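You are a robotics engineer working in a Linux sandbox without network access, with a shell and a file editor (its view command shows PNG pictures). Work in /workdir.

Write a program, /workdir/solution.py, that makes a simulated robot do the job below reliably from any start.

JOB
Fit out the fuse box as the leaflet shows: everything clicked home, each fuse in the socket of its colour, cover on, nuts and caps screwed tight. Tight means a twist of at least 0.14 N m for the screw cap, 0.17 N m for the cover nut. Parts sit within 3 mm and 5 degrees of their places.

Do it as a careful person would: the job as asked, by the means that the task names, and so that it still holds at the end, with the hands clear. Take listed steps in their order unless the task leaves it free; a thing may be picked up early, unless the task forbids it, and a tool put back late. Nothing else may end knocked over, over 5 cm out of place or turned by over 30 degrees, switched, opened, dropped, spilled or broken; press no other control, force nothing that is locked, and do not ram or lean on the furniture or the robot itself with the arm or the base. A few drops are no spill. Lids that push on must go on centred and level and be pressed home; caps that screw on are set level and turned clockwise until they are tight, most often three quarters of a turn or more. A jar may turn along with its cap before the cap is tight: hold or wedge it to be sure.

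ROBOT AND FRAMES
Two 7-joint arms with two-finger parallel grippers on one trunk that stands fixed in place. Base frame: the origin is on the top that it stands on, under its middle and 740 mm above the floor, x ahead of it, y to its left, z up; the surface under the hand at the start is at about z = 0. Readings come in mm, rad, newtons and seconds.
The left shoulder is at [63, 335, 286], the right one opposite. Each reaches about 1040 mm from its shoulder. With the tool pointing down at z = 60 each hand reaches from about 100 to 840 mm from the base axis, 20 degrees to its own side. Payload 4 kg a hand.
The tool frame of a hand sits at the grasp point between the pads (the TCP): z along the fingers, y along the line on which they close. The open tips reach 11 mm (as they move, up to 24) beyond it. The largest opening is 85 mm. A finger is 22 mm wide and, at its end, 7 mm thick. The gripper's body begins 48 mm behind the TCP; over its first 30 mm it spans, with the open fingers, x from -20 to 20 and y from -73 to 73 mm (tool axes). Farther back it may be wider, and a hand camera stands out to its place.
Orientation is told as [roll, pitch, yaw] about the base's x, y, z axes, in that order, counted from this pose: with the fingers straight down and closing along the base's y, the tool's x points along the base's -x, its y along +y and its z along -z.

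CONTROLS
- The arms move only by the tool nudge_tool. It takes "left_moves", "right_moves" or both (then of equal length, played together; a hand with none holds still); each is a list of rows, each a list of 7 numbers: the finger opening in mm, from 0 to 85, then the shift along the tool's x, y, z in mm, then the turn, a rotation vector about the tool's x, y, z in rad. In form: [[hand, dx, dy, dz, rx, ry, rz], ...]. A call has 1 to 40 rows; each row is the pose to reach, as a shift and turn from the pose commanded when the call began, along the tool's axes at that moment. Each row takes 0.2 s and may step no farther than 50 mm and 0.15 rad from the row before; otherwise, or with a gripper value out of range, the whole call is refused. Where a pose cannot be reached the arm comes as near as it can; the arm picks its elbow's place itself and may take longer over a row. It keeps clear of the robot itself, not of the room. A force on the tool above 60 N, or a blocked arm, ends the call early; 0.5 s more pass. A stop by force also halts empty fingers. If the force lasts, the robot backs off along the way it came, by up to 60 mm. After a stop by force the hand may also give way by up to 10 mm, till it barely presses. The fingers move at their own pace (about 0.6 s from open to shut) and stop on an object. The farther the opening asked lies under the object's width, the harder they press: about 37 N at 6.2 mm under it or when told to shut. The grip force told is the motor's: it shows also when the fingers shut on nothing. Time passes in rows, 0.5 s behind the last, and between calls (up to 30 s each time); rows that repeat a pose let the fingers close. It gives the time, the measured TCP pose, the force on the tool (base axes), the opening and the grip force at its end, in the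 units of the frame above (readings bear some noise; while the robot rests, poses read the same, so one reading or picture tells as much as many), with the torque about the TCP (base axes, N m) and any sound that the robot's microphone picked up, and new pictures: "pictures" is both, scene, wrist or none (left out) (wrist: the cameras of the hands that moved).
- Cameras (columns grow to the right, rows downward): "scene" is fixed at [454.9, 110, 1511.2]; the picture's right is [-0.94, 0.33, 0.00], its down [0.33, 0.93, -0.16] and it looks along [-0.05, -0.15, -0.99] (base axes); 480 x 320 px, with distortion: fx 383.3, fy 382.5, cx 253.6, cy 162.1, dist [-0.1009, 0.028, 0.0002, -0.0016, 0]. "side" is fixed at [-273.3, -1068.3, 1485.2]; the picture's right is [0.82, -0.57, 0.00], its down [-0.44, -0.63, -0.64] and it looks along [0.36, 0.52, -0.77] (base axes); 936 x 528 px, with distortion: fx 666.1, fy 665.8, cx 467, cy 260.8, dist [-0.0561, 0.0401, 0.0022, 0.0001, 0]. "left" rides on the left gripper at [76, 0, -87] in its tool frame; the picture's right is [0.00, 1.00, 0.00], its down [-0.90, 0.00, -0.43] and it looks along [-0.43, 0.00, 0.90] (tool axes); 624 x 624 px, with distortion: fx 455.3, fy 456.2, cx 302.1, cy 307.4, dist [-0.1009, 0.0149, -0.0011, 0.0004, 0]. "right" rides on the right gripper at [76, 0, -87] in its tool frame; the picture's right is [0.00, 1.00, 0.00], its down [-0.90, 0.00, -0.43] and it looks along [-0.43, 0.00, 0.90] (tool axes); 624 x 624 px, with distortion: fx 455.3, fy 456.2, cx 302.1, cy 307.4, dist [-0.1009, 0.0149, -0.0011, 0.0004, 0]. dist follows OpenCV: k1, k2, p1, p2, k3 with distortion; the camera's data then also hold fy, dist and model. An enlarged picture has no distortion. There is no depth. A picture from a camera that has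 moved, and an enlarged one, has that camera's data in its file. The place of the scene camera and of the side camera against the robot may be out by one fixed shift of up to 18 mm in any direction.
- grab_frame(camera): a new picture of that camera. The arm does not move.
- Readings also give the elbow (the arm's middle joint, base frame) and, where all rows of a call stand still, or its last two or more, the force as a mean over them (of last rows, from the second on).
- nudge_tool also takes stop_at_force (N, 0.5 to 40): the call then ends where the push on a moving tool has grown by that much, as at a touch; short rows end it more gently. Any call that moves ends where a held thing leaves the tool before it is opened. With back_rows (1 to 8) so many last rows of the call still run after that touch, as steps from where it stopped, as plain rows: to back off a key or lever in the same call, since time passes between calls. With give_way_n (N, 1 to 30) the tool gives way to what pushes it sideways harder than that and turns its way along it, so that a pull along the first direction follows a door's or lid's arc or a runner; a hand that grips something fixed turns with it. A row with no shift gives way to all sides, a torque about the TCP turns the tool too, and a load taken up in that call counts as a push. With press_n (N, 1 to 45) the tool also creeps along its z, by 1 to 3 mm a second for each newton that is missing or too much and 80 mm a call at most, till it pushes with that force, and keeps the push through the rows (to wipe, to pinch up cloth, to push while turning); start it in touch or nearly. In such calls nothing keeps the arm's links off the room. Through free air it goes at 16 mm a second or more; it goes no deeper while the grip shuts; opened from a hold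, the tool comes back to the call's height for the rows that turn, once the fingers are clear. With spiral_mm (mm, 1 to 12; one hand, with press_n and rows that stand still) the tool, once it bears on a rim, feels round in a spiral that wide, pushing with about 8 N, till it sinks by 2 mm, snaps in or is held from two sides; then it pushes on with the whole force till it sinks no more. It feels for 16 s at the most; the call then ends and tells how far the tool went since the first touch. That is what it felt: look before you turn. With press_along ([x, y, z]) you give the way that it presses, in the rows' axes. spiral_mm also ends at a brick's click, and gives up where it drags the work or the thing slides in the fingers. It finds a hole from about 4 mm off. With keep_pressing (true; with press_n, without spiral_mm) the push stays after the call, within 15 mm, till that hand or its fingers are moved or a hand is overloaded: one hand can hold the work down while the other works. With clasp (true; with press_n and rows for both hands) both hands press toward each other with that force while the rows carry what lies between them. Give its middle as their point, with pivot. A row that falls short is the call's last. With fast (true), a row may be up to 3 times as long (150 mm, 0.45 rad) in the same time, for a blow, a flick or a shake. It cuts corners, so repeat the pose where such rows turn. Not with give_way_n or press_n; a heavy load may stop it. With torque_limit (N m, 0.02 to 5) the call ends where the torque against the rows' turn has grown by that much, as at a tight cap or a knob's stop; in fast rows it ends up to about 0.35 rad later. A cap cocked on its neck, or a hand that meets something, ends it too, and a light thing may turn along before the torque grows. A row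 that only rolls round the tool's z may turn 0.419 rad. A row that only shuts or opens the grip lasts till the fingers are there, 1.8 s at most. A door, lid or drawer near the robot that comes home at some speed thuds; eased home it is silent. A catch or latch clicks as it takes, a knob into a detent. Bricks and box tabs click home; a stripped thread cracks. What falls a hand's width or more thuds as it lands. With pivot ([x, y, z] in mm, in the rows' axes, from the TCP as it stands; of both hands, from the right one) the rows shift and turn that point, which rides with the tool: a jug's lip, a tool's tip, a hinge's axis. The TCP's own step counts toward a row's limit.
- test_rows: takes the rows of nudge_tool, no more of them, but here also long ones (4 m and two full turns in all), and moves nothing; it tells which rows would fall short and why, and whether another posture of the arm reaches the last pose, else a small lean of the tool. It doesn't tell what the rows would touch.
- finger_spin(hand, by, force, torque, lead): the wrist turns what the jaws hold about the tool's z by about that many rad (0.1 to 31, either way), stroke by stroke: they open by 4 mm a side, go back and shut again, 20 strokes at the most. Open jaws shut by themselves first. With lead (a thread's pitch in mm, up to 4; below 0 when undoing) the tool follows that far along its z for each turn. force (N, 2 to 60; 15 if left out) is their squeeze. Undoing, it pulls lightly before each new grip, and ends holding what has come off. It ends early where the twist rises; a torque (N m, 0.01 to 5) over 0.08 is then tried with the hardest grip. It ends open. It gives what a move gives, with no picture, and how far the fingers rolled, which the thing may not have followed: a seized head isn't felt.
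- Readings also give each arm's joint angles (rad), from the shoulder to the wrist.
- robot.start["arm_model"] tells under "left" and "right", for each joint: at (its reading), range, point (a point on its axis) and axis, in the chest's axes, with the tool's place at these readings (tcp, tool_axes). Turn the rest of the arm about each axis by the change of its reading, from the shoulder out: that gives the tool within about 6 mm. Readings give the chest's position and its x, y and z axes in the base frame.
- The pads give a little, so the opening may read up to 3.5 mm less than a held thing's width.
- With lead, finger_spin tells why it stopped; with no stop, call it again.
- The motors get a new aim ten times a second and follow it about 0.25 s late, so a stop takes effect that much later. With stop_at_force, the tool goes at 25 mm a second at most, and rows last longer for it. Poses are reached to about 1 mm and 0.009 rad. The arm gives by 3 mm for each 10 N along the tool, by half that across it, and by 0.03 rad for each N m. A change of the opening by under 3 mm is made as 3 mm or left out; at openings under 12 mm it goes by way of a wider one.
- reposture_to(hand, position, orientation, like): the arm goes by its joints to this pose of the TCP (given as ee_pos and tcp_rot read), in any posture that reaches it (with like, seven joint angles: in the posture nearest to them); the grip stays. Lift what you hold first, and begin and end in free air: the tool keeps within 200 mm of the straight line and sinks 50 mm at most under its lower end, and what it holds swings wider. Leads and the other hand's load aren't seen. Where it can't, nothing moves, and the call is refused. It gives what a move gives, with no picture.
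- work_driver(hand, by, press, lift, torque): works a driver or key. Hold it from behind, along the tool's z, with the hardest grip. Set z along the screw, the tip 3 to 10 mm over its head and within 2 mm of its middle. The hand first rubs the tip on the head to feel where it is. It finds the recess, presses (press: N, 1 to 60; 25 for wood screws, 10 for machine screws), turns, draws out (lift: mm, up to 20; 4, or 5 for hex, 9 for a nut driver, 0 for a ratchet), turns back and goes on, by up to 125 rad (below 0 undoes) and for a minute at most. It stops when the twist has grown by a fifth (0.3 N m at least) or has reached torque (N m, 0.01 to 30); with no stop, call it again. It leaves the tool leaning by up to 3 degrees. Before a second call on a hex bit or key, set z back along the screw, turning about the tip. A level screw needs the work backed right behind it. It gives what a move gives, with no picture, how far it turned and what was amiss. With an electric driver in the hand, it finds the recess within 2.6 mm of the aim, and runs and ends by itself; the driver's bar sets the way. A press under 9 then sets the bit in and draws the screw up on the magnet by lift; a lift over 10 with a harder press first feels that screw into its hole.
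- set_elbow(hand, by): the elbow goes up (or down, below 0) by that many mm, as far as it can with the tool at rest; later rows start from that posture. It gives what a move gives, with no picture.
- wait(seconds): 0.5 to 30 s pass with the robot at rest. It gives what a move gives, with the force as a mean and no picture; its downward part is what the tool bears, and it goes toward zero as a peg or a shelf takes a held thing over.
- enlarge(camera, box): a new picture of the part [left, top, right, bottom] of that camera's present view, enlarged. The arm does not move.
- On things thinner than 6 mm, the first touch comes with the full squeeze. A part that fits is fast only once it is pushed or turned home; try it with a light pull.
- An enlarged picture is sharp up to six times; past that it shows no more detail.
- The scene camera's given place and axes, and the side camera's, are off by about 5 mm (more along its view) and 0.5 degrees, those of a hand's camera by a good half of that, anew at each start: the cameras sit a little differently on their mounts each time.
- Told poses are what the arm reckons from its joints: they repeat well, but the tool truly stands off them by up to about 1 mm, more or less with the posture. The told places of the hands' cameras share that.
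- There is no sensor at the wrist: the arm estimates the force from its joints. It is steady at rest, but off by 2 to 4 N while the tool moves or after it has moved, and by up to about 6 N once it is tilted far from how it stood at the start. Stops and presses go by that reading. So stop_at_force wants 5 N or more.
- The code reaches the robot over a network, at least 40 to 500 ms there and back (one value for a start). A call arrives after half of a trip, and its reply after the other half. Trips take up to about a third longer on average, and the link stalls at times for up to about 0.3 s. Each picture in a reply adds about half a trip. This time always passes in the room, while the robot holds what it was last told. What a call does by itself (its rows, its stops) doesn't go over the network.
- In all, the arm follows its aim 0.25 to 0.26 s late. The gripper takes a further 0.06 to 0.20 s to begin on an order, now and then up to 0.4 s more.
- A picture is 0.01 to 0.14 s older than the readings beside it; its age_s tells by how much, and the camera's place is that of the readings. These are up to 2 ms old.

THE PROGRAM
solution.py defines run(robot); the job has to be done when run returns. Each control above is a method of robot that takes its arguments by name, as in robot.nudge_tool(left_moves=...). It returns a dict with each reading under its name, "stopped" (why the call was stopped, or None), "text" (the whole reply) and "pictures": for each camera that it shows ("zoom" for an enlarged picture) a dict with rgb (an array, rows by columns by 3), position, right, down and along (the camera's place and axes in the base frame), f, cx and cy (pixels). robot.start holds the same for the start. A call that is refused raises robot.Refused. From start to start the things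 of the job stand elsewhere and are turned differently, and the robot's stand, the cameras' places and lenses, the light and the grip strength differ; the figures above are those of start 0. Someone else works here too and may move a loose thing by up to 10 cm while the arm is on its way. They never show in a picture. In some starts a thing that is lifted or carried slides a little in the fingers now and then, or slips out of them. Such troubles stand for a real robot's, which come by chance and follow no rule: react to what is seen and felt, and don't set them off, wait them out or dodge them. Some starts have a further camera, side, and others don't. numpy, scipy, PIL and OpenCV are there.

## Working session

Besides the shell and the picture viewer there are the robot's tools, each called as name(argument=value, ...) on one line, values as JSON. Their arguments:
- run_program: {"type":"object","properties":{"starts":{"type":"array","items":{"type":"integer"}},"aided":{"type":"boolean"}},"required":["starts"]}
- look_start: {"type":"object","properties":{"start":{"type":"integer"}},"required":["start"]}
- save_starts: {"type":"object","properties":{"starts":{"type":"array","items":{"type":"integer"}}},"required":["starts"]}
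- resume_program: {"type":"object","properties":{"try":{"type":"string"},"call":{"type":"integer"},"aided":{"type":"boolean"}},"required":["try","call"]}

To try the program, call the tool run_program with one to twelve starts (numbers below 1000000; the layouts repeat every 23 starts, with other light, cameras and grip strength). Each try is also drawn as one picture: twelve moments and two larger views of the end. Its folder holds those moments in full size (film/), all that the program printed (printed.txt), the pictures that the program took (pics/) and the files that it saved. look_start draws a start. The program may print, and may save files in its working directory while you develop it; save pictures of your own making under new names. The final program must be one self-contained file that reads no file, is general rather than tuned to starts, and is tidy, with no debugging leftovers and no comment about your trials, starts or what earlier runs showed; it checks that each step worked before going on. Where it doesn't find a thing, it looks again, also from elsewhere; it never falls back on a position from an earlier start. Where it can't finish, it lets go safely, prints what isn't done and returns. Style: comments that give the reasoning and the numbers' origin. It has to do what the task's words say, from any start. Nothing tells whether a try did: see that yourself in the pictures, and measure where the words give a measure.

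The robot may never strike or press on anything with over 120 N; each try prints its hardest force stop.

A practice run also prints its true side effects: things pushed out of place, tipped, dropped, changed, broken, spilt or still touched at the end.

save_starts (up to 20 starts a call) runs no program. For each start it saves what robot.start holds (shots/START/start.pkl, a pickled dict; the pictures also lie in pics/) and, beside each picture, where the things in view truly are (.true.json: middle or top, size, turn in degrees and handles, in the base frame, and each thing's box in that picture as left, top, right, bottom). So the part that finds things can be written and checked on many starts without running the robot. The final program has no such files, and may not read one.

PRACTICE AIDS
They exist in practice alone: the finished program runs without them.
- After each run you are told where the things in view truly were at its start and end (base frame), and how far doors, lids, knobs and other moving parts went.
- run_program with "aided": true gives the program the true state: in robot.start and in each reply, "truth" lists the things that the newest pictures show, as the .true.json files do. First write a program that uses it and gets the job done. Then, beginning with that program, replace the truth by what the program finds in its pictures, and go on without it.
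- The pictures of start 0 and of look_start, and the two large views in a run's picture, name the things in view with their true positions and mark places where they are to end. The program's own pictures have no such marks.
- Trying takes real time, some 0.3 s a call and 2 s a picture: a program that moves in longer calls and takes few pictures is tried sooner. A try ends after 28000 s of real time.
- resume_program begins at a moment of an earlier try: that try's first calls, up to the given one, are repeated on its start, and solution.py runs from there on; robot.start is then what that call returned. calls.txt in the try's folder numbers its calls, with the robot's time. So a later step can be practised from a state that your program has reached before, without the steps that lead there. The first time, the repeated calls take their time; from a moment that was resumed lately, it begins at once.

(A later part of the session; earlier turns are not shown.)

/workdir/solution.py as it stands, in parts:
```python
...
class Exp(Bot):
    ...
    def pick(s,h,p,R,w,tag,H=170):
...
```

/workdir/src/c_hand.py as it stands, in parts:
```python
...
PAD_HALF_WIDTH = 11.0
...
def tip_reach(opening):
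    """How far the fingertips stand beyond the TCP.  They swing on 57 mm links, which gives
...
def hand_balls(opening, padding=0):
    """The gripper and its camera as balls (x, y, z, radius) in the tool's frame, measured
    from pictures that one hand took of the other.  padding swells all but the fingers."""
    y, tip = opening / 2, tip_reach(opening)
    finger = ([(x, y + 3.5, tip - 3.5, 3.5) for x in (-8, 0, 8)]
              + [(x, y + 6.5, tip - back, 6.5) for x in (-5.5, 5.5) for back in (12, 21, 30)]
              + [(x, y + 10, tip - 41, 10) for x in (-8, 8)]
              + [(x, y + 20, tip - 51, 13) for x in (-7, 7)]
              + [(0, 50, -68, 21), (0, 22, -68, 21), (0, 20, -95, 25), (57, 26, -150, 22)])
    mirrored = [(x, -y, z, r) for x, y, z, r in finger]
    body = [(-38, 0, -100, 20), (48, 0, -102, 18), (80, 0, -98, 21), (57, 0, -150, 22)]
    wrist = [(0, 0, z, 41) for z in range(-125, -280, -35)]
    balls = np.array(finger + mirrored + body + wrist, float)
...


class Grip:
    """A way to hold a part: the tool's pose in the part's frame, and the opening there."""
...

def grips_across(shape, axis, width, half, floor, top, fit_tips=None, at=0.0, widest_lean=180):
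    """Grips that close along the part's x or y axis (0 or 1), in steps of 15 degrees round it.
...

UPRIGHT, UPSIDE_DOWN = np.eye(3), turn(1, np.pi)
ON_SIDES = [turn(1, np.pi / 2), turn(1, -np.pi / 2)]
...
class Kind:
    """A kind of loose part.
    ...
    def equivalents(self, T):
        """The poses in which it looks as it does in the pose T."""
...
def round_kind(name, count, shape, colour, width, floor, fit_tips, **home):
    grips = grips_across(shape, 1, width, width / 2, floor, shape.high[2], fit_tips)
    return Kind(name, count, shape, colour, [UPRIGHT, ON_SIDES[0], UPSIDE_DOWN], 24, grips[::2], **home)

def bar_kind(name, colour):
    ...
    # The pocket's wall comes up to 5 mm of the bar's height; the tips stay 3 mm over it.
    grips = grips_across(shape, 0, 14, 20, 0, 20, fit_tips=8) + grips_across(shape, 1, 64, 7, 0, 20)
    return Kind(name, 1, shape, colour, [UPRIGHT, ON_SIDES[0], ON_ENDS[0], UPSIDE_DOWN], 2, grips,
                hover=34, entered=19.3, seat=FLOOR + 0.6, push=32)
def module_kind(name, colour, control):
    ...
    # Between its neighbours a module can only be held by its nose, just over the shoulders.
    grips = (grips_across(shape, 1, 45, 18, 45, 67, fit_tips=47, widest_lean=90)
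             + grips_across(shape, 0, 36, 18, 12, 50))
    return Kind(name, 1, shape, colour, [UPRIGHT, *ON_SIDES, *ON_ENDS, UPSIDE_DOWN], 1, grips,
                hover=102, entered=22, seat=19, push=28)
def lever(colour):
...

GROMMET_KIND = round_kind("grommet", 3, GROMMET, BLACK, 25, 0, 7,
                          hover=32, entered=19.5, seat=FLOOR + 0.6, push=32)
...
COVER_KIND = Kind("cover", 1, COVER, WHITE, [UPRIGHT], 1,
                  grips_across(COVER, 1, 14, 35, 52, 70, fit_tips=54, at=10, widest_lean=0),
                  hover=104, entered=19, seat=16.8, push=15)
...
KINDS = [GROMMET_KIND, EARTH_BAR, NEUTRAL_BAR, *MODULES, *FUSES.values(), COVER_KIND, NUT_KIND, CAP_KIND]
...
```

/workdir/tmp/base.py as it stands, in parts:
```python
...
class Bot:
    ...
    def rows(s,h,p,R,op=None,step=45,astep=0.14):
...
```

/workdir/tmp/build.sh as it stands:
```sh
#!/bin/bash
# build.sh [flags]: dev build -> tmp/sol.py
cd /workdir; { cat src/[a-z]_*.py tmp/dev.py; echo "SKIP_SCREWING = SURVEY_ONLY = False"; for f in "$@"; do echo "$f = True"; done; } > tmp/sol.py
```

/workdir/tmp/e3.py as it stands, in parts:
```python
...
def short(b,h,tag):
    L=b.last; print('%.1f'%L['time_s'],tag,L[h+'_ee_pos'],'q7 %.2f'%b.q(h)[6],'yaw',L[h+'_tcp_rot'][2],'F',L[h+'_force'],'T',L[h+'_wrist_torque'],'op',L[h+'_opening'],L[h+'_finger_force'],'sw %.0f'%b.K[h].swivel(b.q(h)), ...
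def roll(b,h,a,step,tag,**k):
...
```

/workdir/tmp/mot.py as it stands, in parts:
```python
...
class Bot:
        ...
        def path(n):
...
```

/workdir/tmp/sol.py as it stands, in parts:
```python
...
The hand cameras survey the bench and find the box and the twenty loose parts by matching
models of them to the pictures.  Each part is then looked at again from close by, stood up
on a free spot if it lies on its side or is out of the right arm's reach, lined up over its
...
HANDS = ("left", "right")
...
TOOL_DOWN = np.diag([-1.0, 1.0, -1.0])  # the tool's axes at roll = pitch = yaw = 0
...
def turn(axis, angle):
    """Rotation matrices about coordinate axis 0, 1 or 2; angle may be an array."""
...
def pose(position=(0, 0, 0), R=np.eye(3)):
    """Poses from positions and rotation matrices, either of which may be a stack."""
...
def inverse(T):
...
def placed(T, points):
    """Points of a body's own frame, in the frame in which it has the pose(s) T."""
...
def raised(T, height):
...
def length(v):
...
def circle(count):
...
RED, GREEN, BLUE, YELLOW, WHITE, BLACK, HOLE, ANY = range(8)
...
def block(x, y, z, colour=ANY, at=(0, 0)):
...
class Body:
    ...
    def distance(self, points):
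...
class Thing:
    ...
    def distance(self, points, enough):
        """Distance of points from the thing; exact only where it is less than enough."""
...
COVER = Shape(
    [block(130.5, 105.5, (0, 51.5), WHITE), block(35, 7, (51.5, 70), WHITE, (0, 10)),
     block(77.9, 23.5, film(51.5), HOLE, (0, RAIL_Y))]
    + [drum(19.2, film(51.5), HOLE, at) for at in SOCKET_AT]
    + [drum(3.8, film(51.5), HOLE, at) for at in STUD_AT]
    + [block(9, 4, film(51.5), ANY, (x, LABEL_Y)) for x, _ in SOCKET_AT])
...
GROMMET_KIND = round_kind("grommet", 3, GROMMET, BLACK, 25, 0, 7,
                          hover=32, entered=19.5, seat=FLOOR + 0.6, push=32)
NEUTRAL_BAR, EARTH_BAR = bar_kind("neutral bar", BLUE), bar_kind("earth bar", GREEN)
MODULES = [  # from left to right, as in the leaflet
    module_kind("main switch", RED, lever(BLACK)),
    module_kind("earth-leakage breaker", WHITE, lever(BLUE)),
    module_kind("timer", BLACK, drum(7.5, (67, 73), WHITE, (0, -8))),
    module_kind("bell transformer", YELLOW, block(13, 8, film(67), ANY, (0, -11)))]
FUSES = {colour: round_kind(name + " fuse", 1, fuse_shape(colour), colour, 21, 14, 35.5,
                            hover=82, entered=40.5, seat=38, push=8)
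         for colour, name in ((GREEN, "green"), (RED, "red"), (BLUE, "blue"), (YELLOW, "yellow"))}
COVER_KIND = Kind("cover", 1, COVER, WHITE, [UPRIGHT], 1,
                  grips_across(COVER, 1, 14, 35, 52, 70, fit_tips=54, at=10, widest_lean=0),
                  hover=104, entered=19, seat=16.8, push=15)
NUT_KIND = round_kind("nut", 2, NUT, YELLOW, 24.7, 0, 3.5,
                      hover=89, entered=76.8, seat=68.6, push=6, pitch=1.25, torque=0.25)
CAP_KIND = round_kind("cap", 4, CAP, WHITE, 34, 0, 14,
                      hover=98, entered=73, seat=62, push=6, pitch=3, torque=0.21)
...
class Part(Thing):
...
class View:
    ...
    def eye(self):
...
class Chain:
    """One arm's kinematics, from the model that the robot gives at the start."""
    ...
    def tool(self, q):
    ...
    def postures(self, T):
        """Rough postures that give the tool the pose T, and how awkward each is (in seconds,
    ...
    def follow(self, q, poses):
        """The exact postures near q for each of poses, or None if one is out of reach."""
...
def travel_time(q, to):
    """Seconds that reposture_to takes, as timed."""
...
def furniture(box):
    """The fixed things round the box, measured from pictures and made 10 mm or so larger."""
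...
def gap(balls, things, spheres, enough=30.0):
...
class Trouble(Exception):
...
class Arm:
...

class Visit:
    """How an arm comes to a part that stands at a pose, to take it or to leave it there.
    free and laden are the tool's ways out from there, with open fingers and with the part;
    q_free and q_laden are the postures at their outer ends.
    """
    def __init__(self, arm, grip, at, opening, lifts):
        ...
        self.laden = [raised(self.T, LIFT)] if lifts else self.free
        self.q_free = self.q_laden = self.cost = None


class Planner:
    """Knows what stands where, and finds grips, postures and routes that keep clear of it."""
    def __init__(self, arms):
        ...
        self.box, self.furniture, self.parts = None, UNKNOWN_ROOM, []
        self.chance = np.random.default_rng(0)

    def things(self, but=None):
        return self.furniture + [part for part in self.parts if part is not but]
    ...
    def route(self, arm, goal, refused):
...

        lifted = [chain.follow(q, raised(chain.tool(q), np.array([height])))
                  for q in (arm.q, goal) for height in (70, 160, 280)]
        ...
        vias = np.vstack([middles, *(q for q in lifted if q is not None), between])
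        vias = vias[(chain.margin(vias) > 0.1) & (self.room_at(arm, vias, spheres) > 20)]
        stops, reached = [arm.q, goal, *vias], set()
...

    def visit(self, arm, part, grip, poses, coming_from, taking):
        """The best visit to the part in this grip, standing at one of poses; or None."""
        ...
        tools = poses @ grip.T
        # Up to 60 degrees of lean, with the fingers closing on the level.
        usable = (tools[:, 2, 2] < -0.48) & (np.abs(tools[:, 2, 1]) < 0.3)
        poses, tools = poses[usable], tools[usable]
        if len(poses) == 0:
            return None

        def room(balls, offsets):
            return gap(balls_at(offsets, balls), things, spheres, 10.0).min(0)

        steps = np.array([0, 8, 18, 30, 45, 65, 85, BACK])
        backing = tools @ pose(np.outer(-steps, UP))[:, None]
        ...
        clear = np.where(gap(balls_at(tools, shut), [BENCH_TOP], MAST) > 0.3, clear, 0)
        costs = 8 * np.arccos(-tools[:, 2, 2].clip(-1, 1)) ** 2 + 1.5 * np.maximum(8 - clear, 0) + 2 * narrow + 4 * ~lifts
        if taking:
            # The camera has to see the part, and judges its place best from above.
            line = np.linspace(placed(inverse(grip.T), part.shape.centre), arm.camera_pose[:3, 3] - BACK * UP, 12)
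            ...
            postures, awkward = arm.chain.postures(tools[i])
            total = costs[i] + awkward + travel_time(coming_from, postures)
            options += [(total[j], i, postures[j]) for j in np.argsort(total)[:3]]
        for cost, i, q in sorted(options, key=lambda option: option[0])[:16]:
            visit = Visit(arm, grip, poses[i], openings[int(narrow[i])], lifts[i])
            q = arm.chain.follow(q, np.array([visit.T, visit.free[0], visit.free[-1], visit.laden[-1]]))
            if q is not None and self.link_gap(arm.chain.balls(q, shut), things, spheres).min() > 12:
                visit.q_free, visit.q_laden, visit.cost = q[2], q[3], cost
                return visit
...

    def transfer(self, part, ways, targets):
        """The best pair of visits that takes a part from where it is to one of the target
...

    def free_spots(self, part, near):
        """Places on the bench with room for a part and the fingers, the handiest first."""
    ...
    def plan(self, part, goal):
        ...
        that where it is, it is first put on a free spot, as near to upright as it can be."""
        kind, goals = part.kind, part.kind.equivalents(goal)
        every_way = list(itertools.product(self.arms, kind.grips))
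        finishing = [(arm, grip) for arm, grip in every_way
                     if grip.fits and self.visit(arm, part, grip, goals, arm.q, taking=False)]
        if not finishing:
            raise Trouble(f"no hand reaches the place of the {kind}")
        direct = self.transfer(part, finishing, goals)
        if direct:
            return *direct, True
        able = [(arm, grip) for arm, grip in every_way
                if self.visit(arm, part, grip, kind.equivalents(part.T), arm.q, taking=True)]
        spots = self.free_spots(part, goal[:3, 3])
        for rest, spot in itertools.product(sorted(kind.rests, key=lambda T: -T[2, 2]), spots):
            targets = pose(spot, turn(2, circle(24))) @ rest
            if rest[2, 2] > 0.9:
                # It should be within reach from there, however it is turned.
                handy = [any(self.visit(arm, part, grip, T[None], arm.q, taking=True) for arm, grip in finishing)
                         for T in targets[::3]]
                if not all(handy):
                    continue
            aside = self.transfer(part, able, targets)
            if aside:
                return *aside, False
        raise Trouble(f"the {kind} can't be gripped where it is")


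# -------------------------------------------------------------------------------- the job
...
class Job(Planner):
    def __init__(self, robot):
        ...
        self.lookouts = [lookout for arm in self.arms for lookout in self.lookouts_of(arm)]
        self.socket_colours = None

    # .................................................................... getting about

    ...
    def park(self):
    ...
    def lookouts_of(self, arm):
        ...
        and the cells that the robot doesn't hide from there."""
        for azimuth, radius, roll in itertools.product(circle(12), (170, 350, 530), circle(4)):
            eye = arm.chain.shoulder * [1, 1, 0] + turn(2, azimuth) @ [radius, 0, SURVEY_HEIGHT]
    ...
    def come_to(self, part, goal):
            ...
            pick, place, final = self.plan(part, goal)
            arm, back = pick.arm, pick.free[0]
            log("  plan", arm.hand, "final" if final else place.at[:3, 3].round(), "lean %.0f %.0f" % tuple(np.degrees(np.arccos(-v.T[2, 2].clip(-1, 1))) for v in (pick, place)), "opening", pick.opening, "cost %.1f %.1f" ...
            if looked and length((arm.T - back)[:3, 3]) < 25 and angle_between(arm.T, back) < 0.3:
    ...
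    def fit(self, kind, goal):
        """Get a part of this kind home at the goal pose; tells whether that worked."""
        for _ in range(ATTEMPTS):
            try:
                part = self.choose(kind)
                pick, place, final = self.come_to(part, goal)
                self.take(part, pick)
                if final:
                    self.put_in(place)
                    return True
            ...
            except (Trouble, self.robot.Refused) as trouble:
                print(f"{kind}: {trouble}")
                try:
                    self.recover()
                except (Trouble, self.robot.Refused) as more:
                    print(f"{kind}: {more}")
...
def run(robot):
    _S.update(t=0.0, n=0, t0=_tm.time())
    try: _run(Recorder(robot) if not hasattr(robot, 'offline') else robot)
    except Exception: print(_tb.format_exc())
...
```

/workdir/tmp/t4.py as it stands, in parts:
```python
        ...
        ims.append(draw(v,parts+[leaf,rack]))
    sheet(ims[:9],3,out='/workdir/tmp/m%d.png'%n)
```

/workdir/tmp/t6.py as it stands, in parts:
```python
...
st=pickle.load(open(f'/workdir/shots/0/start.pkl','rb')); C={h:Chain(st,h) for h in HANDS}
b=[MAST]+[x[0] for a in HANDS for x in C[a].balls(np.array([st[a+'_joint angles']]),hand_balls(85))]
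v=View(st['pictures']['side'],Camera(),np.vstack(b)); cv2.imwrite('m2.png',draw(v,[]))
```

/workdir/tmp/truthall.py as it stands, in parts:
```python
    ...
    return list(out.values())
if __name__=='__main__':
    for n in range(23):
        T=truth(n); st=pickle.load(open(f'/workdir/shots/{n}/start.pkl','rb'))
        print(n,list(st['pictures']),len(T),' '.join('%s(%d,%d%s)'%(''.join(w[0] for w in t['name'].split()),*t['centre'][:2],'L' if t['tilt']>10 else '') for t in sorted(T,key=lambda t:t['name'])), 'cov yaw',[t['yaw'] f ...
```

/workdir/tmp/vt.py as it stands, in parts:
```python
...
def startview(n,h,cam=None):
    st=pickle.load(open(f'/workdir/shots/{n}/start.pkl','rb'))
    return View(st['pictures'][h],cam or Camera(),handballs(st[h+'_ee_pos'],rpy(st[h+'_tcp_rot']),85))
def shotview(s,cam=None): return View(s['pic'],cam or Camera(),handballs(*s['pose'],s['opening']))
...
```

```bash
cd /workdir; cat > tmp/fake.py <<'E'
"""Kinematic stand-in for the robot, with perfect sight: tests planner and control flow."""
import sys,pickle,time
sys.path.insert(0,'/workdir/tmp')
import sol
from sol import *
class Refused(Exception): pass
class Fake:
    offline=True; Refused=Refused
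    def __init__(s,start):
        s.start=start; s.C={h:Chain(start,h) for h in HANDS}; s.q={h:np.array(start[h+'_joint angles']) for h in HANDS}
        s.op={h:85. for h in HANDS}; s.t=0; s.job=None; s.width=0; s.legs=0
    def reply(s,**k):
        r=dict(stopped=None,time_s=s.t,**k); sol._S['t']=s.t; sol._S['n']+=1
        for h in HANDS:
            T=s.C[h].tool(s.q[h]); r.update({h+'_ee_pos':T[:3,3].tolist(),h+'_tcp_rot':Rotation.from_matrix(T[:3,:3]@TOOL_DOWN).as_euler('xyz').tolist(),h+'_joint angles':s.q[h].tolist(),h+'_opening':s.op[h]})
        return r
    def reposture_to(s,hand,position,orientation,like):
        s.t+=travel_time(s.q[hand],np.array(like)); s.q[hand]=np.array(like); s.legs+=1; return s.reply()
    def nudge_tool(s,left_moves=None,right_moves=None,**k):
        h='left' if left_moves else 'right'; rows=np.array(left_moves or right_moves); T0=s.C[h].tool(s.q[h])
        assert len(rows)<=40 and length(np.diff(np.vstack([np.zeros(3),rows[:,1:4]]),axis=0)).max()<=50
        for r in rows:
            T=T0@pose(r[1:4],Rotation.from_rotvec(r[4:]).as_matrix()); old=sol.LIMIT_MARGIN; sol.LIMIT_MARGIN=0.0
            q=s.C[h].follow(s.q[h],T[None]); sol.LIMIT_MARGIN=old
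            if q is not None: s.q[h]=q[0]
        s.op[h]=rows[-1,0] or s.width; s.t+=0.5+0.2*len(rows); return s.reply()
    def grab_frame(s,camera):
        p=dict(s.start['pictures'][camera]); arm=s.job.arms[camera=='right']; T=s.C[camera].tool(s.q[camera])@arm.camera_pose
        p.update(position=T[:3,3],right=T[:3,0],down=T[:3,1],along=T[:3,2]); return s.reply(pictures={camera:p})
if __name__=='__main__':
    r=Fake(pickle.load(open('/workdir/shots/1/start.pkl','rb'))); t=time.time(); j=r.job=Job(r); print(len(j.lookouts),time.time()-t)
    B=pose((323,16,0),turn(2,-np.pi/2)); sol.find_box=lambda v:B; sol.fit_edges=lambda v,s,T,*a,**k:(T,1.); sol.find_parts=lambda *a:[]
    j.get_to_know(); print(r.t,r.legs,time.time()-t)
E
cd tmp; python3 fake.py
```

```text
72 0.3059072494506836
   6   17.5    box [0. 0. 0.] [323.  16.   0.] support 1.00
   8   27.4    box [0. 0. 0.] [323.  16.   0.] support 1.00
  10   32.2    box [0. 0. 0.] [323.  16.   0.] support 1.00
  10   32.2    mount [0. 0. 0.] [0. 0. 0.] box [323.  16.   0.] 0.0 misfit [ 0.  0.  0. -0. -0. -0. -0. -0.  0. -0. -0. -0. -0. -0.  0.  0.  0. -0.  0.  0.  0.  0.  0.  0.]
  14   41.2    box [0. 0. 0.] [323.  16.   0.] support 1.00
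  16   44.3    box [0. 0. 0.] [323.  16.   0.] support 1.00
  19   52.8    box [0. 0. 0.] [323.  16.   0.] support 1.00
  19   52.8    mount [0. 0. 0.] [0. 0. 0.] box [323.  16.   0.] 0.0 misfit [ 0.  0.  0.  0.  0.  0.  0. -0.  0.  0.  0. -0.  0.  0. -0.  0.  0.  0.  0.  0.  0.  0.  0.  0.]
120.94180407311678 29 2.2852439880371094
```

```bash
cd /workdir/tmp; cat > t8.py <<'E'
from fake import *
r=Fake(pickle.load(open('/workdir/shots/1/start.pkl','rb'))); arm=Arm(r,'right')
for H in (600,520):
  for radius in (120,170,260,350,440,530):
    row=[]
    for roll in circle(12):
        T=pose(arm.chain.shoulder*[1,1,0]+[radius,0,H],turn(2,roll)@LOOKING_DOWN)@inverse(arm.camera_pose)
        q,a=arm.chain.postures(T); row.append('%5.1f'%a.min() if len(a) else '    -')
    print(H,radius,*row)
E
python3 t8.py
```

```text
600 120  16.1     -     -     -     -     -  16.4  14.6  15.1     -  14.9  14.5
600 170  12.8     -     -     -     -     -  12.9   9.3   6.8   0.0   6.6   9.2
600 260   9.3     -     -     -     -     -   9.3   2.8   0.0   0.0   0.0   2.8
600 350   8.5     -     -     -     -     -   8.4   0.0   0.0   0.0   0.0   0.0
600 440  10.8     -     -     -     -     -  10.7   0.0   0.0   0.0   0.0   0.0
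600 530     -     -     -     -     -     -     -   1.0   0.0   0.0   0.0   1.2
520 120   6.6   7.5   8.4  10.2   8.4   7.6   6.8   6.0   7.7  18.3   7.4   5.8
520 170   3.4   6.1   7.9  10.5   8.0   6.2   3.4   1.5   1.4   0.0   1.4   1.4
520 260   0.3   5.3   9.1  12.0   9.1   5.3   0.3   0.0   0.0   0.0   0.0   0.0
520 350   0.0   7.0     -     -     -   6.9   0.0   0.0   0.0   0.0   0.0   0.0
520 440   0.6  11.8     -     -     -  11.7   0.5   0.0   0.0   0.0   0.0   0.0
520 530   5.6     -     -     -     -     -   5.4   0.0   0.0   0.0   0.0   0.0
```

```bash
cd /workdir; sed -i 's/SURVEY_HEIGHT = 600.0 .*/SURVEY_HEIGHT = 530.0  # from here a picture spans 700 mm and the smallest part 18 pixels/; s/itertools.product(circle(12), (170, 350, 530), circle(4))/itertools.product(circle(12), (170, 330, 500), circle(6))/' src/i_job.py; tmp/build.sh SURVEY_ONLY; cp tmp/sol.py solution.py
```

```text
(no output)
```

run_program(starts=[1])

```text
start 1: the program ran to its end; ended at 103 s after 35 calls; force stops 0; side effects: none; picture: runs/014_start1/film.png
truly, at the start (base frame, mm): bottle fuse middle [477.0, -1.0, 25.0], turned -14.0 degrees; bottle fuse middle [552.0, -402.0, 25.0], turned 10.0 degrees; bottle fuse middle [270.0, -346.0, 25.0], turned -57.0 degrees; bottle fuse middle [234.0, -238.0, 25.0], turned 129.0 degrees; fuse box cover middle [334.0, 345.0, 35.0], turned -98.0 degrees; screw cap middle [470.0, -251.0, 17.0], turned -18.0 degrees; screw cap middle [543.0, -245.0, 17.0], turned -65.0 degrees; screw cap middle [291.0, -255.0, 17.0], turned 175.0 degrees; screw cap middle [618.0, -273.0, 17.0], turned 108.0 degrees; main switch middle [162.0, -415.0, 18.0], turned -24.0 degrees; earth-leakage breaker middle [118.0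, -64.0, 18.0], turned 179.0 degrees; staircase timer middle [473.0, -492.0, 18.0], turned -67.0 degrees; bell transformer middle [47.0, -171.0, 18.0], turned 97.0 degrees; neutral bar middle [480.0, -383.0, 7.0], turned -71.0 degrees; earth bar middle [149.0, -202.0, 7.0], turned 177.0 degrees; cable grommet middle [73.0, 250.0, 13.0], turned 44.0 degrees
truly, at the end (base frame, mm): bottle fuse middle [477.0, -1.0, 25.0], turned -14.0 degrees; bottle fuse middle [552.0, -402.0, 25.0], turned 10.0 degrees; bottle fuse middle [270.0, -346.0, 25.0], turned -57.0 degrees; bottle fuse middle [234.0, -238.0, 25.0], turned 129.0 degrees; fuse box cover middle [334.0, 345.0, 35.0], turned -98.0 degrees; screw cap middle [470.0, -251.0, 17.0], turned -18.0 degrees; screw cap middle [543.0, -245.0, 17.0], turned -65.0 degrees; screw cap middle [291.0, -255.0, 17.0], turned 175.0 degrees; screw cap middle [618.0, -273.0, 17.0], turned 108.0 degrees; main switch middle [162.0, -415.0, 18.0], turned -24.0 degrees; earth-leakage breaker middle [118.0, -64.0, 18.0], turned 179.0 degrees; staircase timer middle [473.0, -492.0, 18.0], turned -67.0 degrees; bell transformer middle [47.0, -171.0, 18.0], turned 97.0 degrees; neutral bar middle [480.0, -383.0, 7.0], turned -71.0 degrees; earth bar middle [149.0, -202.0, 7.0], turned 177.0 degrees; cable grommet middle [73.0, 250.0, 13.0], turned 44.0 degrees
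.  0.] [326.6  16.5   3.6] support 0.89
   0    0.0    box [0. 0. 0.] [324.7  17.7   3.6] support 0.87
   0    0.0    box [ 0. -0.  0.] [324.8  13.9   3.9] support 0.89
   0    0.0    mount [ 0.52 -1.68  3.7 ] [ 0.6 -1.4  0.2] box [324.8  15.7   0. ] 0.0002 misfit [ 0.3  0.3 -0.1 -0.1 -0.3 -0.1 -0.1  0.   0.5  0.6  0.2  0.1  0.2  0.1  0.1  0.4  0.8 -0.2  0.2 -0.6  1.2  0.1 -0.2  0. ]
   0    0.0    refused: it found no way there; nothing moved
   0    0.0    box [ 0. -0. -0.] [325.8  10.3   6.9] support 0.91
   0    0.0    box [-0. -0. -0.] [323.1  11.6   7.3] support 0.91
   0    0.0    box [ 0.  0. -0.] [327.8  15.4   7.5] support 0.90
   0    0.0    mount [ 3.36 -1.42  7.17] [ 1.4 -2.8 -0. ] box [325.5  13.4   0. ] -0.0041 misfit [ 0.2 -0.1 -0.5 -0.1  0.1  0.3 -0.2  0.   0.7  0.3  0.2  0.   0.1  0.3  0.1  0.   0.1 -0.1  1.1 -0.5  2.4  0.2 -0.5 -0. ]
   0    0.0    found grommet [128. 117.  13.] up -1.0 quality 0.78
   0    0.0    found nut [147.  64.   6.] up 1.0 quality 0.63
   0    0.0    found earth-leakage breaker [119. -65.  18.] up 0.0 quality 0.63
   0    0.0    found bell transformer [  47. -171.   18.] up 0.0 quality 0.81
   0    0.0    found cap [ 291. -256.   17.] up 1.0 quality 0.76
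   0    0.0    found grommet [ 74. 250.  13.] up 1.0 quality 0.89
   0    0.0    found earth bar [ 155. -204.    7.] up 0.0 quality 0.55
   0    0.0    found grommet [ 22. 195.  13.] up 1.0 quality 0.87
   0    0.0    found yellow fuse [ 233. -240.   25.] up 1.0 quality 0.76
   0    0.0    found blue fuse [ 270. -347.   25.] up 1.0 quality 0.81
   0    0.0    found cover [336. 344.  35.] up 1.0 quality 0.98
   0    0.0    found main switch [ 161. -416.   18.] up 0.0 quality 0.90
   0    0.0    found timer [ 473. -495.   18.] up 0.0 quality 0.90
   0    0.0    found cap [ 619. -276.   17.] up 1.0 quality 0.77
   0    0.0    found cap [ 543. -248.   17.] up 1.0 quality 0.73
   0    0.0    found neutral bar [ 485. -384.    7.] up 0.0 quality 0.61
   0    0.0    found cap [ 470. -254.   17.] up 1.0 quality 0.70
   0    0.0    found red fuse [ 552. -404.   25.] up 1.0 quality 0.97
   0    0.0    found green fuse [479.  -4.  25.] up 1.0 quality 0.85
   0    0.0    found nut [  1. 411.  12.] up 0.0 quality 0.52
   0    0.0 STEP grommet real 126
Not done: grommet, grommet, grommet, earth bar, neutral bar, main switch, earth-leakage breaker, timer, bell transformer, green fuse, red fuse, blue fuse, yellow fuse, cover, nut, nut, cap, cap, cap, cap
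   0    0.0 END real 130
```

```bash
cd /workdir; sed -i "s/not hasattr(robot, 'offline')/type(robot).__name__ not in ('Fake', 'Replay')/" tmp/dev.py; cat runs/014_start1/calls.txt | tr '\n' ';'; ls runs/014_start1 runs/014_start1/pics | tr '\n' ' '; tmp/build.sh SKIP_SCREWING; cp tmp/sol.py solution.py; cat > tmp/t9.py <<'E'
from fake import *
from truthall import truth
def layout(n,B,extra):
    parts=[]; fuses=list(FUSES.values())
    names={'cable grommet':GROMMET_KIND,'screw cap':CAP_KIND,'fuse box cover':COVER_KIND,'earth bar':EARTH_BAR,'neutral bar':NEUTRAL_BAR,'main switch':MODULES[0],'earth-leakage breaker':MODULES[1],'staircase timer':MODULES[2],'bell transformer':MODULES[3]}
    for t in truth(n):
        k=fuses.pop() if t['name']=='bottle fuse' else names[t['name']]
        parts.append(Part(k,pose([*t['centre'][:2],0],turn(2,np.radians(t['yaw'])))@k.rests[int(t['tilt']>10)]))
    return parts+[Part(k,pose([x,y,0])) for k,x,y in extra]
def trial(n,B,parts):
    r=Fake(pickle.load(open(f'/workdir/shots/{n}/start.pkl','rb'))); j=r.job=Job(r)
    sol.fit_edges=lambda v,s,T,*a,**k:(T,1.); sol.colour_match=lambda *a:(1,1,1); sol.SKIP_SCREWING=True
    j.box=B; j.furniture=furniture(B); j.parts=parts; j.socket_colours=tuple(FUSES)
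    for a in j.arms: a.box=B; r.q[a.hand]=PARKED.copy()
    for a in j.arms: a._read(r.reply()); a.aim=a.T
    j.picture=lambda arm:type('V',(),dict(taken_by=lambda s,t:0))(); j.look_closely=lambda a,p:None; j.press_home=lambda arm,k,home:arm.move(home) or True
    take=j.take
    def take2(part,pick): r.width=pick.grip.width; take(part,pick)
    j.take=take2
    for k,g in j.steps():
        log('STEP',k)
        if not j.fit(k,g): print('FAILED',k)
    j.park(); return r
if __name__=='__main__':
    B=pose((325,15,0),turn(2,-np.pi/2)); t=time.time()
    l=sol.log; sol.log=lambda *a:l(*a) if 'plan' in a[0] else 0
    r=trial(1,B,layout(1,B,[(GROMMET_KIND,128,117),(GROMMET_KIND,22,195),(NUT_KIND,147,64),(NUT_KIND,-5,408)])); print(r.t,r.legs,time.time()-t)
E
cd tmp; python3 t9.py | awk '!(/plan/ && s==$4$5$6){print} {s=$4$5$6}'
```

```text
1 1.8 s nudge_tool;2 2.9 s nudge_tool;3 6.8 s reposture_to;4 6.9 s grab_frame;5 9.8 s reposture_to;6 9.9 s grab_frame;7 13.2 s reposture_to;8 13.2 s grab_frame;9 16.0 s reposture_to;10 22.3 s reposture_to;11 22.3 s grab_frame;12 25.8 s reposture_to;13 32.0 s reposture_to;14 35.8 s reposture_to;15 35.8 s grab_frame;16 39.3 s reposture_to;17 39.3 s grab_frame;18 42.2 s reposture_to;19 49.4 s reposture_to;20 49.5 s grab_frame;21 65.2 s reposture_to;22 72.0 s reposture_to;23 72.1 s grab_frame;24 79.0 s reposture_to;25 79.1 s grab_frame;26 83.4 s reposture_to;27 83.5 s grab_frame;28 87.8 s reposture_to;29 87.8 s grab_frame;30 92.3 s reposture_to;31 96.5 s reposture_to;32 97.8 s reposture_to;33 97.9 s grab_frame;34 102.7 s reposture_to;runs/014_start1: calls.txt film film.png pics printed.txt solution.py  runs/014_start1/pics: 000_left.json 000_left.png 000_right.json 000_right.png 000_scene.json 000_scene.png 000_side.json 000_side.png 005_left.json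 005_left.png 007_left.json 007_left.png 010_left.json 010_left.png 014_left.json 014_left.png 020_right.json 020_right.png 023_right.json 023_right.png 027_right.json 027_right.png 032_right.json 032_right.png 035_right.json 035_right.png 037_right.json 037_right.png 040_right.json 040_right.png 045_left.json 045_left.png    2    0.0 STEP grommet
grommet: no hand reaches the place of the grommet
grommet: no hand reaches the place of the grommet
grommet: no hand reaches the place of the grommet
grommet: no hand reaches the place of the grommet
grommet: no hand reaches the place of the grommet
grommet: no hand reaches the place of the grommet
grommet: no hand reaches the place of the grommet
grommet: no hand reaches the place of the grommet
FAILED grommet
   2    0.0 STEP grommet
   2    0.0   plan right final lean 0 0 opening 41.0 cost 4.8 9.6
  14   16.6 STEP grommet
grommet: no hand reaches the place of the grommet
grommet: no hand reaches the place of the grommet
grommet: no hand reaches the place of the grommet
grommet: no hand reaches the place of the grommet
grommet: no hand reaches the place of the grommet
grommet: no hand reaches the place of the grommet
grommet: no hand reaches the place of the grommet
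grommet: no hand reaches the place of the grommet
FAILED grommet
  14   16.6 STEP earth bar
  14   16.6   plan left [ 260. -520.    0.] lean 30 60 opening 80.0 cost 10.8 15.1
  31   47.9   plan right final lean 0 0 opening 30.0 cost 13.2 15.0
  46   74.3 STEP neutral bar
  46   74.3   plan right [ 497. -327.    7.] lean 0 0 opening 80.0 cost 3.5 1.5
  57   88.5   plan right [ 320. -460.    0.] lean 30 60 opening 80.0 cost 6.9 21.7
  71  111.9   plan right final lean 0 0 opening 30.0 cost 11.5 16.0
  84  132.4 STEP main switch
  84  132.4   plan right [ 260. -480.    0.] lean 45 45 opening 61.0 cost 14.3 12.3
  96  156.3   plan right final lean 0 0 opening 61.0 cost 13.0 5.7
 108  175.4 STEP earth-leakage breaker
earth-leakage breaker: the earth-leakage breaker can't be gripped where it is
earth-leakage breaker: the earth-leakage breaker can't be gripped where it is
earth-leakage breaker: the earth-leakage breaker can't be gripped where it is
earth-leakage breaker: the earth-leakage breaker can't be gripped where it is
earth-leakage breaker: the earth-leakage breaker can't be gripped where it is
earth-leakage breaker: the earth-leakage breaker can't be gripped where it is
earth-leakage breaker: the earth-leakage breaker can't be gripped where it is
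earth-leakage breaker: the earth-leakage breaker can't be gripped where it is
FAILED earth-leakage breaker
 108  175.4 STEP timer
 108  175.4   plan right [ 460. -500.    0.] lean 30 60 opening 61.0 cost 9.3 16.1
 121  200.4   plan right final lean 0 0 opening 61.0 cost 4.2 4.7
 133  218.7 STEP bell transformer
 133  218.7   plan left [  29. -152.   18.] lean 0 0 opening 61.0 cost 6.7 1.8
 147  242.3   plan left [  37. -149.   18.] lean 0 0 opening 61.0 cost 1.5 1.6
FAILED bell transformer
 224  321.1 STEP green fuse
 224  321.1   plan left final lean 0 0 opening 37.0 cost 2.4 12.6
 236  336.3 STEP red fuse
 236  336.3   plan left final lean 0 0 opening 37.0 cost 4.5 15.1
 248  356.6 STEP blue fuse
 248  356.6   plan right final lean 0 0 opening 37.0 cost 3.9 12.8
 263  378.5 STEP yellow fuse
 263  378.5   plan right final lean 0 0 opening 37.0 cost 1.7 11.6
 275  390.9 STEP cover
 275  390.9   plan left final lean 0 0 opening 30.0 cost 10.4 4.5
 290  414.8 STEP nut
 290  414.8   plan left final lean 0 0 opening 40.7 cost 9.8 8.8
 302  429.0 STEP nut
 302  429.0   plan left [120. 120.   0.] lean 30 30 opening 40.7 cost 23.4 20.4
nut: the left arm finds no clear way
 302  429.0   plan left [120. 120.   0.] lean 30 30 opening 40.7 cost 23.4 20.4
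nut: the left arm finds no clear way
 302  429.0   plan left [120. 120.   0.] lean 30 30 opening 40.7 cost 23.4 20.4
nut: the left arm finds no clear way
 302  429.0   plan left [120. 120.   0.] lean 30 30 opening 40.7 cost 23.4 20.4
nut: the left arm finds no clear way
 302  429.0   plan left [120. 120.   0.] lean 30 30 opening 40.7 cost 23.4 20.4
nut: the left arm finds no clear way
 302  429.0   plan left [120. 120.   0.] lean 30 30 opening 40.7 cost 23.4 20.4
nut: the left arm finds no clear way
 302  429.0   plan left [120. 120.   0.] lean 30 30 opening 40.7 cost 23.4 20.4
nut: the left arm finds no clear way
 302  429.0   plan left [120. 120.   0.] lean 30 30 opening 40.7 cost 23.4 20.4
nut: the left arm finds no clear way
FAILED nut
 302  429.0 STEP cap
 302  429.0   plan left final lean 0 0 opening 50.0 cost 3.2 8.5
 314  445.0 STEP cap
 314  445.0   plan left final lean 0 0 opening 50.0 cost 4.5 10.4
 326  464.8 STEP cap
 326  464.8   plan right final lean 0 0 opening 50.0 cost 8.0 7.4
 342  487.0 STEP cap
 342  487.0   plan right final lean 0 0 opening 50.0 cost 2.6 7.4
508.562439095666 87 86.175950050354
```

```bash
cd /workdir; python3 - <<'E'
p='/workdir/src/c_hand.py'; s=open(p).read()
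old=s[s.index('    y, tip = opening / 2, tip_reach(opening)'):s.index('    mirrored =')]
new='''    y, tip = opening / 2, tip_reach(opening)
    knuckle, crank = np.array([y + 25.5, tip - 51]), np.array([61, -86 + 1.2 * (tip - 11)])
    finger = ([(x, y + 3.5, tip - 3.5, 3.5) for x in (-8, 0, 8)]
              + [(x, y + 6.5, tip - back, 6.5) for x in (-5.5, 5.5) for back in (12, 22, 32)]
              + [(x, y + 8, tip - 44, 7) for x in (-12.5, 12.5)]
              + [(x, *knuckle, 6.5) for x in (-7.5, 0, 7.5)]
              + [(x, *(knuckle + share * (crank - knuckle)), 9) for x in (-6, 6) for share in (0.35, 0.7)]
              + [(0, y + 16, tip - 49, 9), (0, 52, -76, 17), (0, 22, -68, 21), (0, 20, -95, 25), (57, 26, -150, 22)])
'''
s=s.replace(old,new)
old=s[s.index('def grips_across'):s.index('UPRIGHT, UPSIDE_DOWN')]
new='''def grips_across(shape, axis, faces, fit_tips=None):
    """Grips that close along one of the part's axes on two faces of a block, in steps of 15
    degrees round that axis.

    The pads go as deep as they can while their corners stay 1.5 mm inside the block: then the
    part can lie on any of its sides with the fingers clear of the bench.  Straight from above,
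    with the tips at the height fit_tips, is the grip in which it goes into the box.
    """
    middle, half, _, _ = faces
    closing, width, grips = np.eye(3)[axis], 2 * half[axis], []
    for along in np.round(turn(axis, circle(24))[:, :, (axis + 1) % 3], 9):
        tips = middle + np.sign(along) * (half - PAD_HALF_WIDTH * np.abs(np.cross(closing, along)) - 1.5)
        fits = along[2] == -1 and fit_tips is not None
        if fits:
            tips[2] = fit_tips
        # More than 46 mm behind the tips the fingers' links close in on the part.
        tips -= along * max(0, ((tips - shape.skin) @ along).max() - 46)
        for y in (closing, -closing):
            T = pose(tips - tip_reach(width) * along, np.c_[np.cross(y, along), y, along])
            balls = hand_balls(width + 1)
            if (shape.distance(placed(T, balls[:, :3])) > balls[:, 3]).all():
                grips.append(Grip(T, width, fits))
    return grips


'''
s=s.replace(old,new)
s=s.replace("grips_across(shape, 1, width, width / 2, floor, shape.high[2], fit_tips)","grips_across(shape, 1, block(width / 2, width / 2, (floor, shape.high[2])), fit_tips)")
s=s.replace("""    grips = grips_across(shape, 0, 14, 20, 0, 20, fit_tips=8) + grips_across(shape, 1, 64, 7, 0, 20)
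""","""    grips = (grips_across(shape, 0, block(7, 20, (0, 20)), fit_tips=8)
             + grips_across(shape, 1, block(7, 32, (0, 20))) + grips_across(shape, 2, block(7, 20, (0, 26))))
""")
s=s.replace("""    grips = (grips_across(shape, 1, 45, 18, 45, 67, fit_tips=47, widest_lean=90)
             + grips_across(shape, 0, 36, 18, 12, 50))
""","""    # The other grips, by its sides or by a shoulder, also keep off the lever.
    grips = (grips_across(shape, 1, block(18, 22.5, (45, 67)), fit_tips=47)
             + grips_across(shape, 0, block(18, 18, (12, 50)))
             + [grip for y in (-36, 36) for grip in grips_across(shape, 2, block(18, 10, (0, 45), at=(0, y)))])
""")
s=s.replace("grips_across(COVER, 1, 14, 35, 52, 70, fit_tips=54, at=10, widest_lean=0)","grips_across(COVER, 1, block(15, 7, (52, 70), at=(0, 10)), fit_tips=54)")
s=s.replace('GROMMET, BLACK, 25, 0, 7,','GROMMET, BLACK, 25, 0, 9,')
s=s.replace("return Kind(name, count, shape, colour, [UPRIGHT, ON_SIDES[0], UPSIDE_DOWN], 24, grips[::2], **home)","# Every other grip is the one before it with the part turned half round.\n    return Kind(name, count, shape, colour, [UPRIGHT, ON_SIDES[0], UPSIDE_DOWN], 24, grips[::2], **home)")
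open(p,'w').write(s)

p='/workdir/src/h_plan.py'; s=open(p).read()
s=s.replace('''class Visit:''','''TAKE, LEAVE, FIT = range(3)  # what a visit is for
STEEPEST = -0.48  # the tool may lean by 60 degrees, till its z has this upward part


class Visit:''')
s=s.replace("        self.chance = np.random.default_rng(0)\n","        self.chance = np.random.default_rng(0)\n        self.shunned = []  # arms with postures that have led to trouble\n")
old=s[s.index('        lifted = [chain.follow'):s.index('        vias = vias[(chain.margin')]
new='''        ends = np.array([arm.q, goal])
        lifted = [chain.follow(q, raised(chain.tool(q), np.array([height]))) for q in ends for height in (70, 160, 280)]
        # Joints 2, 4 and 6 straighten the arm upward, where it can swing round freely.
        line = np.linspace(*ends, 5)
        upward = (PARKED - line) * [0, 1, 0, 1, 0, 1, 0]
        vias = np.vstack([line[1:-1], *(q for q in lifted if q is not None),
                          *(line + share * upward for share in (0.25, 0.5, 1)),
                          np.repeat(line + 0.2 * upward, 12, 0) + self.chance.normal(0, 0.3, (60, 7))])
'''
s=s.replace(old,new)
s=s.replace("def visit(self, arm, part, grip, poses, coming_from, taking):","def visit(self, arm, part, grip, poses, coming_from, purpose):")
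s=s.replace('''        # Up to 60 degrees of lean, with the fingers closing on the level.
        usable = (tools[:, 2, 2] < -0.48) & (np.abs(tools[:, 2, 1]) < 0.3)
        poses, tools = poses[usable], tools[usable]
''','''        poses, tools = poses[usable(tools)], tools[usable(tools)]
''')
s=s.replace('''        def room(balls, offsets):
            return gap(''','''        def room(balls, offsets):
            if purpose == FIT:  # there the tips are meant to come close to the part's seat
                balls = balls[balls[:, 3] > 4]
            return gap(''')
s=s.replace("        if taking:\n","        if purpose == TAKE:\n")
s=s.replace('''            total = costs[i] + awkward + travel_time(coming_from, postures)
''','''            total = costs[i] + awkward + travel_time(coming_from, postures)
            for shunning, q in self.shunned:
                total += 15 * (shunning is arm) * (np.abs(postures - q).max(1) < 0.5)
''')
s=s.replace("visit.q_free, visit.q_laden, visit.cost = q[2], q[3], cost","visit.q, _, visit.q_free, visit.q_laden = q\n                visit.cost = cost")
s=s.replace("self.q_free = self.q_laden = self.cost = None","self.q = self.q_free = self.q_laden = self.cost = None")
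s=s.replace("q_free and q_laden are the postures at their outer ends.","q, q_free and q_laden are the postures there and at their outer ends.")
s=s.replace('''class Planner:''','''def usable(tools):
    """Whether tool poses lean by 60 degrees at most, with the fingers closing on the level."""
    return (tools[..., 2, 2] < -0.48) & (np.abs(tools[..., 2, 1]) < 0.3)


def lean_cost(tools):
    """Leaning costs room and sureness; like all costs here it is reckoned in seconds."""
    return 8 * np.arccos(-tools[..., 2, 2].clip(-1, 1)) ** 2


class Planner:''')
s=s.replace("STEEPEST = -0.48  # the tool may lean by 60 degrees, till its z has this upward part\n","")
s=s.replace("costs = 8 * np.arccos(-tools[:, 2, 2].clip(-1, 1)) ** 2 + 1.5","costs = lean_cost(tools) + 1.5")
old=s[s.index('    def transfer('):s.index('    def free_spots')]
new='''    def transfer(self, picks, part, targets, purpose):
        """The best of picks for taking the part to one of the target poses, with the visit
        that leaves it there; or None."""
        def least_cost(pick):
            return pick.cost + HAND_CHANGE * (pick.arm is not self.in_use)

        best, least = None, np.inf
        for pick in sorted(picks, key=least_cost):
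            if least_cost(pick) + lean_cost(targets @ pick.grip.T).min() < least:
                place = self.visit(pick.arm, part, pick.grip, targets, pick.q_laden, purpose)
                if place and least_cost(pick) + place.cost < least:
                    best, least = (pick, place), least_cost(pick) + place.cost
        return best

    def picks(self, part, ways, T):
        """The visits that can take the part from the pose T, in ways (pairs of arm and grip)."""
        poses = part.kind.equivalents(T)
        return filter(None, (self.visit(arm, part, grip, poses, arm.q, TAKE) for arm, grip in ways))

'''
s=s.replace(old,new)
old=s[s.index('        kind, goals = part.kind'):]
new='''        kind, goals = part.kind, part.kind.equivalents(goal)
        every_way = list(itertools.product(self.arms, kind.grips))
        finishing = [(arm, grip) for arm, grip in every_way
                     if grip.fits and self.visit(arm, part, grip, goals, arm.q, FIT)]
        if not finishing:
            raise Trouble(f"no hand reaches the place of the {kind}")
        direct = self.transfer(self.picks(part, finishing, part.T), part, goals, FIT)
        if direct:
            return *direct, True
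        picks, spots = list(self.picks(part, every_way, part.T)), self.free_spots(part, goal[:3, 3])
        standing_up = [(arm, grip) for arm, grip in every_way if usable(grip.T)]
        for rest in sorted(kind.rests, key=lambda T: -T[2, 2]):
            able = [pick for pick in picks if usable(rest @ pick.grip.T)]
            onward = finishing if rest[2, 2] > 0.9 else standing_up
            for spot in spots if able else ():
                # It has to be easy to go on from there.
                targets = pose(spot, turn(2, circle(12))) @ rest
                easy = np.array([any(pick.ease < 8 for pick in self.picks(part, onward, T))
                                 for T in (targets[:1] if kind.is_round and rest[2, 2] > 0.9 else targets)])
                aside = easy.any() and self.transfer(able, part, targets[np.resize(easy, 12)], LEAVE)
                if aside:
                    return *aside, False
        raise Trouble(f"the {kind} can't be gripped where it is")


'''
s=s.replace(old,new)
s=s.replace("visit.cost = cost","visit.cost, visit.ease = cost, costs[i]").replace("self.q_laden = self.cost = None","self.q_laden = None\n        self.cost = self.ease = None  # in all, and for the hand's pose alone")
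open(p,'w').write(s)
p='/workdir/src/i_job.py'; s=open(p).read()
s=s.replace("arm.q, taking=False)","arm.q, LEAVE)")
s=s.replace('''            arm, back = pick.arm, pick.free[0]
''','''            arm, back, self.visiting = pick.arm, pick.free[0], pick
''')
s=s.replace('''                self.take(part, pick)
''','''                self.take(part, pick)
                self.visiting = place
''')
s=s.replace('''                print(f"{kind}: {trouble}")
''','''                print(f"{kind}: {trouble}")
                if self.visiting:  # next time another posture is preferred
                    self.shunned.append((self.visiting.arm, self.visiting.q))
''')
s=s.replace('''        for _ in range(ATTEMPTS):
            try:
''','''        self.shunned = []
        for _ in range(ATTEMPTS):
            self.visiting = None
            try:
''')
s=s.replace("        self.socket_colours = None\n","        self.socket_colours = None\n        self.visiting = None  # the visit under way\n")
open(p,'w').write(s)
E
tmp/build.sh; cd tmp; python3 -c "
from sol import *
for k in KINDS: print(k,len(k.grips),sum(g.fits for g in k.grips),end='; ')"; echo; python3 t9.py | awk '!(/plan/ && s==$4$5$6){print} {s=$4$5$6}'
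```

```text
grommet 24 1; earth bar 144 2; neutral bar 144 2; main switch 122 2; earth-leakage breaker 122 2; timer 122 2; bell transformer 122 2; green fuse 24 1; red fuse 24 1; blue fuse 24 1; yellow fuse 24 1; cover 22 2; nut 24 1; cap 24 1; 
   2    0.0 STEP grommet
   2    0.0   plan right final lean 0 0 opening 41.0 cost 4.8 13.0
  14   16.4 STEP grommet
  14   16.4   plan right [ 80. 120.   0.] lean 15 15 opening 41.0 cost 4.6 2.9
  25   31.1   plan right final lean 0 0 opening 41.0 cost 2.4 4.8
  37   48.5 STEP grommet
  37   48.5   plan right final lean 0 0 opening 41.0 cost 2.9 14.9
  49   64.7 STEP earth bar
  49   64.7   plan left [ 260. -520.    0.] lean 30 60 opening 80.0 cost 10.8 15.1
  65   95.1   plan right final lean 0 0 opening 30.0 cost 13.2 9.3
  80  121.6 STEP neutral bar
  80  121.6   plan right [ 494. -329.    7.] lean 0 0 opening 80.0 cost 3.5 1.5
  91  135.6   plan right [ 500. -340.    0.] lean 45 45 opening 80.0 cost 21.1 21.0
 104  160.6   plan right final lean 0 0 opening 30.0 cost 6.4 11.0
 116  179.1 STEP main switch
 116  179.1   plan right [ 260. -480.    0.] lean 45 45 opening 61.0 cost 14.4 14.1
 129  206.9   plan right final lean 0 0 opening 61.0 cost 13.6 5.7
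 141  225.2 STEP earth-leakage breaker
 141  225.2   plan left [101. -27.  18.] lean 15 15 opening 61.0 cost 6.4 4.4
 156  251.2   plan left [120. -60.   0.] lean 30 60 opening 61.0 cost 7.5 17.9
 169  275.8   plan left final lean 0 0 opening 61.0 cost 7.9 3.9
 182  298.1 STEP timer
 182  298.1   plan right [ 460. -500.    0.] lean 30 60 opening 61.0 cost 8.0 16.9
 198  328.3   plan right final lean 0 0 opening 61.0 cost 6.5 8.8
 211  355.3 STEP bell transformer
 211  355.3   plan left [  71. -117.   18.] lean 15 15 opening 61.0 cost 5.2 4.1
 225  378.9   plan right [ 100. -100.    0.] lean 30 60 opening 61.0 cost 10.5 21.5
 240  411.3   plan left final lean 0 0 opening 61.0 cost 5.0 5.5
 255  437.8 STEP green fuse
 255  437.8   plan left final lean 0 0 opening 37.0 cost 2.2 4.2
 267  452.3 STEP red fuse
 267  452.3   plan left final lean 0 0 opening 37.0 cost 4.5 6.7
 279  472.5 STEP blue fuse
 279  472.5   plan right final lean 0 0 opening 37.0 cost 3.9 4.4
 294  494.7 STEP yellow fuse
 294  494.7   plan right final lean 0 0 opening 37.0 cost 1.7 3.2
 306  507.1 STEP cover
 306  507.1   plan left final lean 0 0 opening 30.0 cost 10.4 3.7
 321  531.0 STEP nut
 321  531.0   plan left final lean 0 0 opening 40.7 cost 9.8 2.5
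 333  545.2 STEP nut
 333  545.2   plan left [120. 120.   0.] lean 30 30 opening 40.7 cost 23.4 17.1
nut: the left arm finds no clear way
 333  545.2   plan left [120. 120.   0.] lean 45 45 opening 40.7 cost 17.9 24.5
nut: the left arm finds no clear way
 333  545.2   plan left [120. 120.   0.] lean 45 45 opening 40.7 cost 26.1 17.7
 355  588.4   plan right final lean 0 0 opening 40.7 cost 4.9 2.9
 370  611.4 STEP cap
 370  611.4   plan left final lean 0 0 opening 50.0 cost 4.2 3.7
 385  634.1 STEP cap
 385  634.1   plan left final lean 0 0 opening 50.0 cost 4.5 5.6
 397  653.8 STEP cap
 397  653.8   plan right final lean 0 0 opening 50.0 cost 4.9 2.6
 413  676.0 STEP cap
 413  676.0   plan right final lean 0 0 opening 50.0 cost 2.6 2.6
698.217060702199 122 45.10693693161011
```

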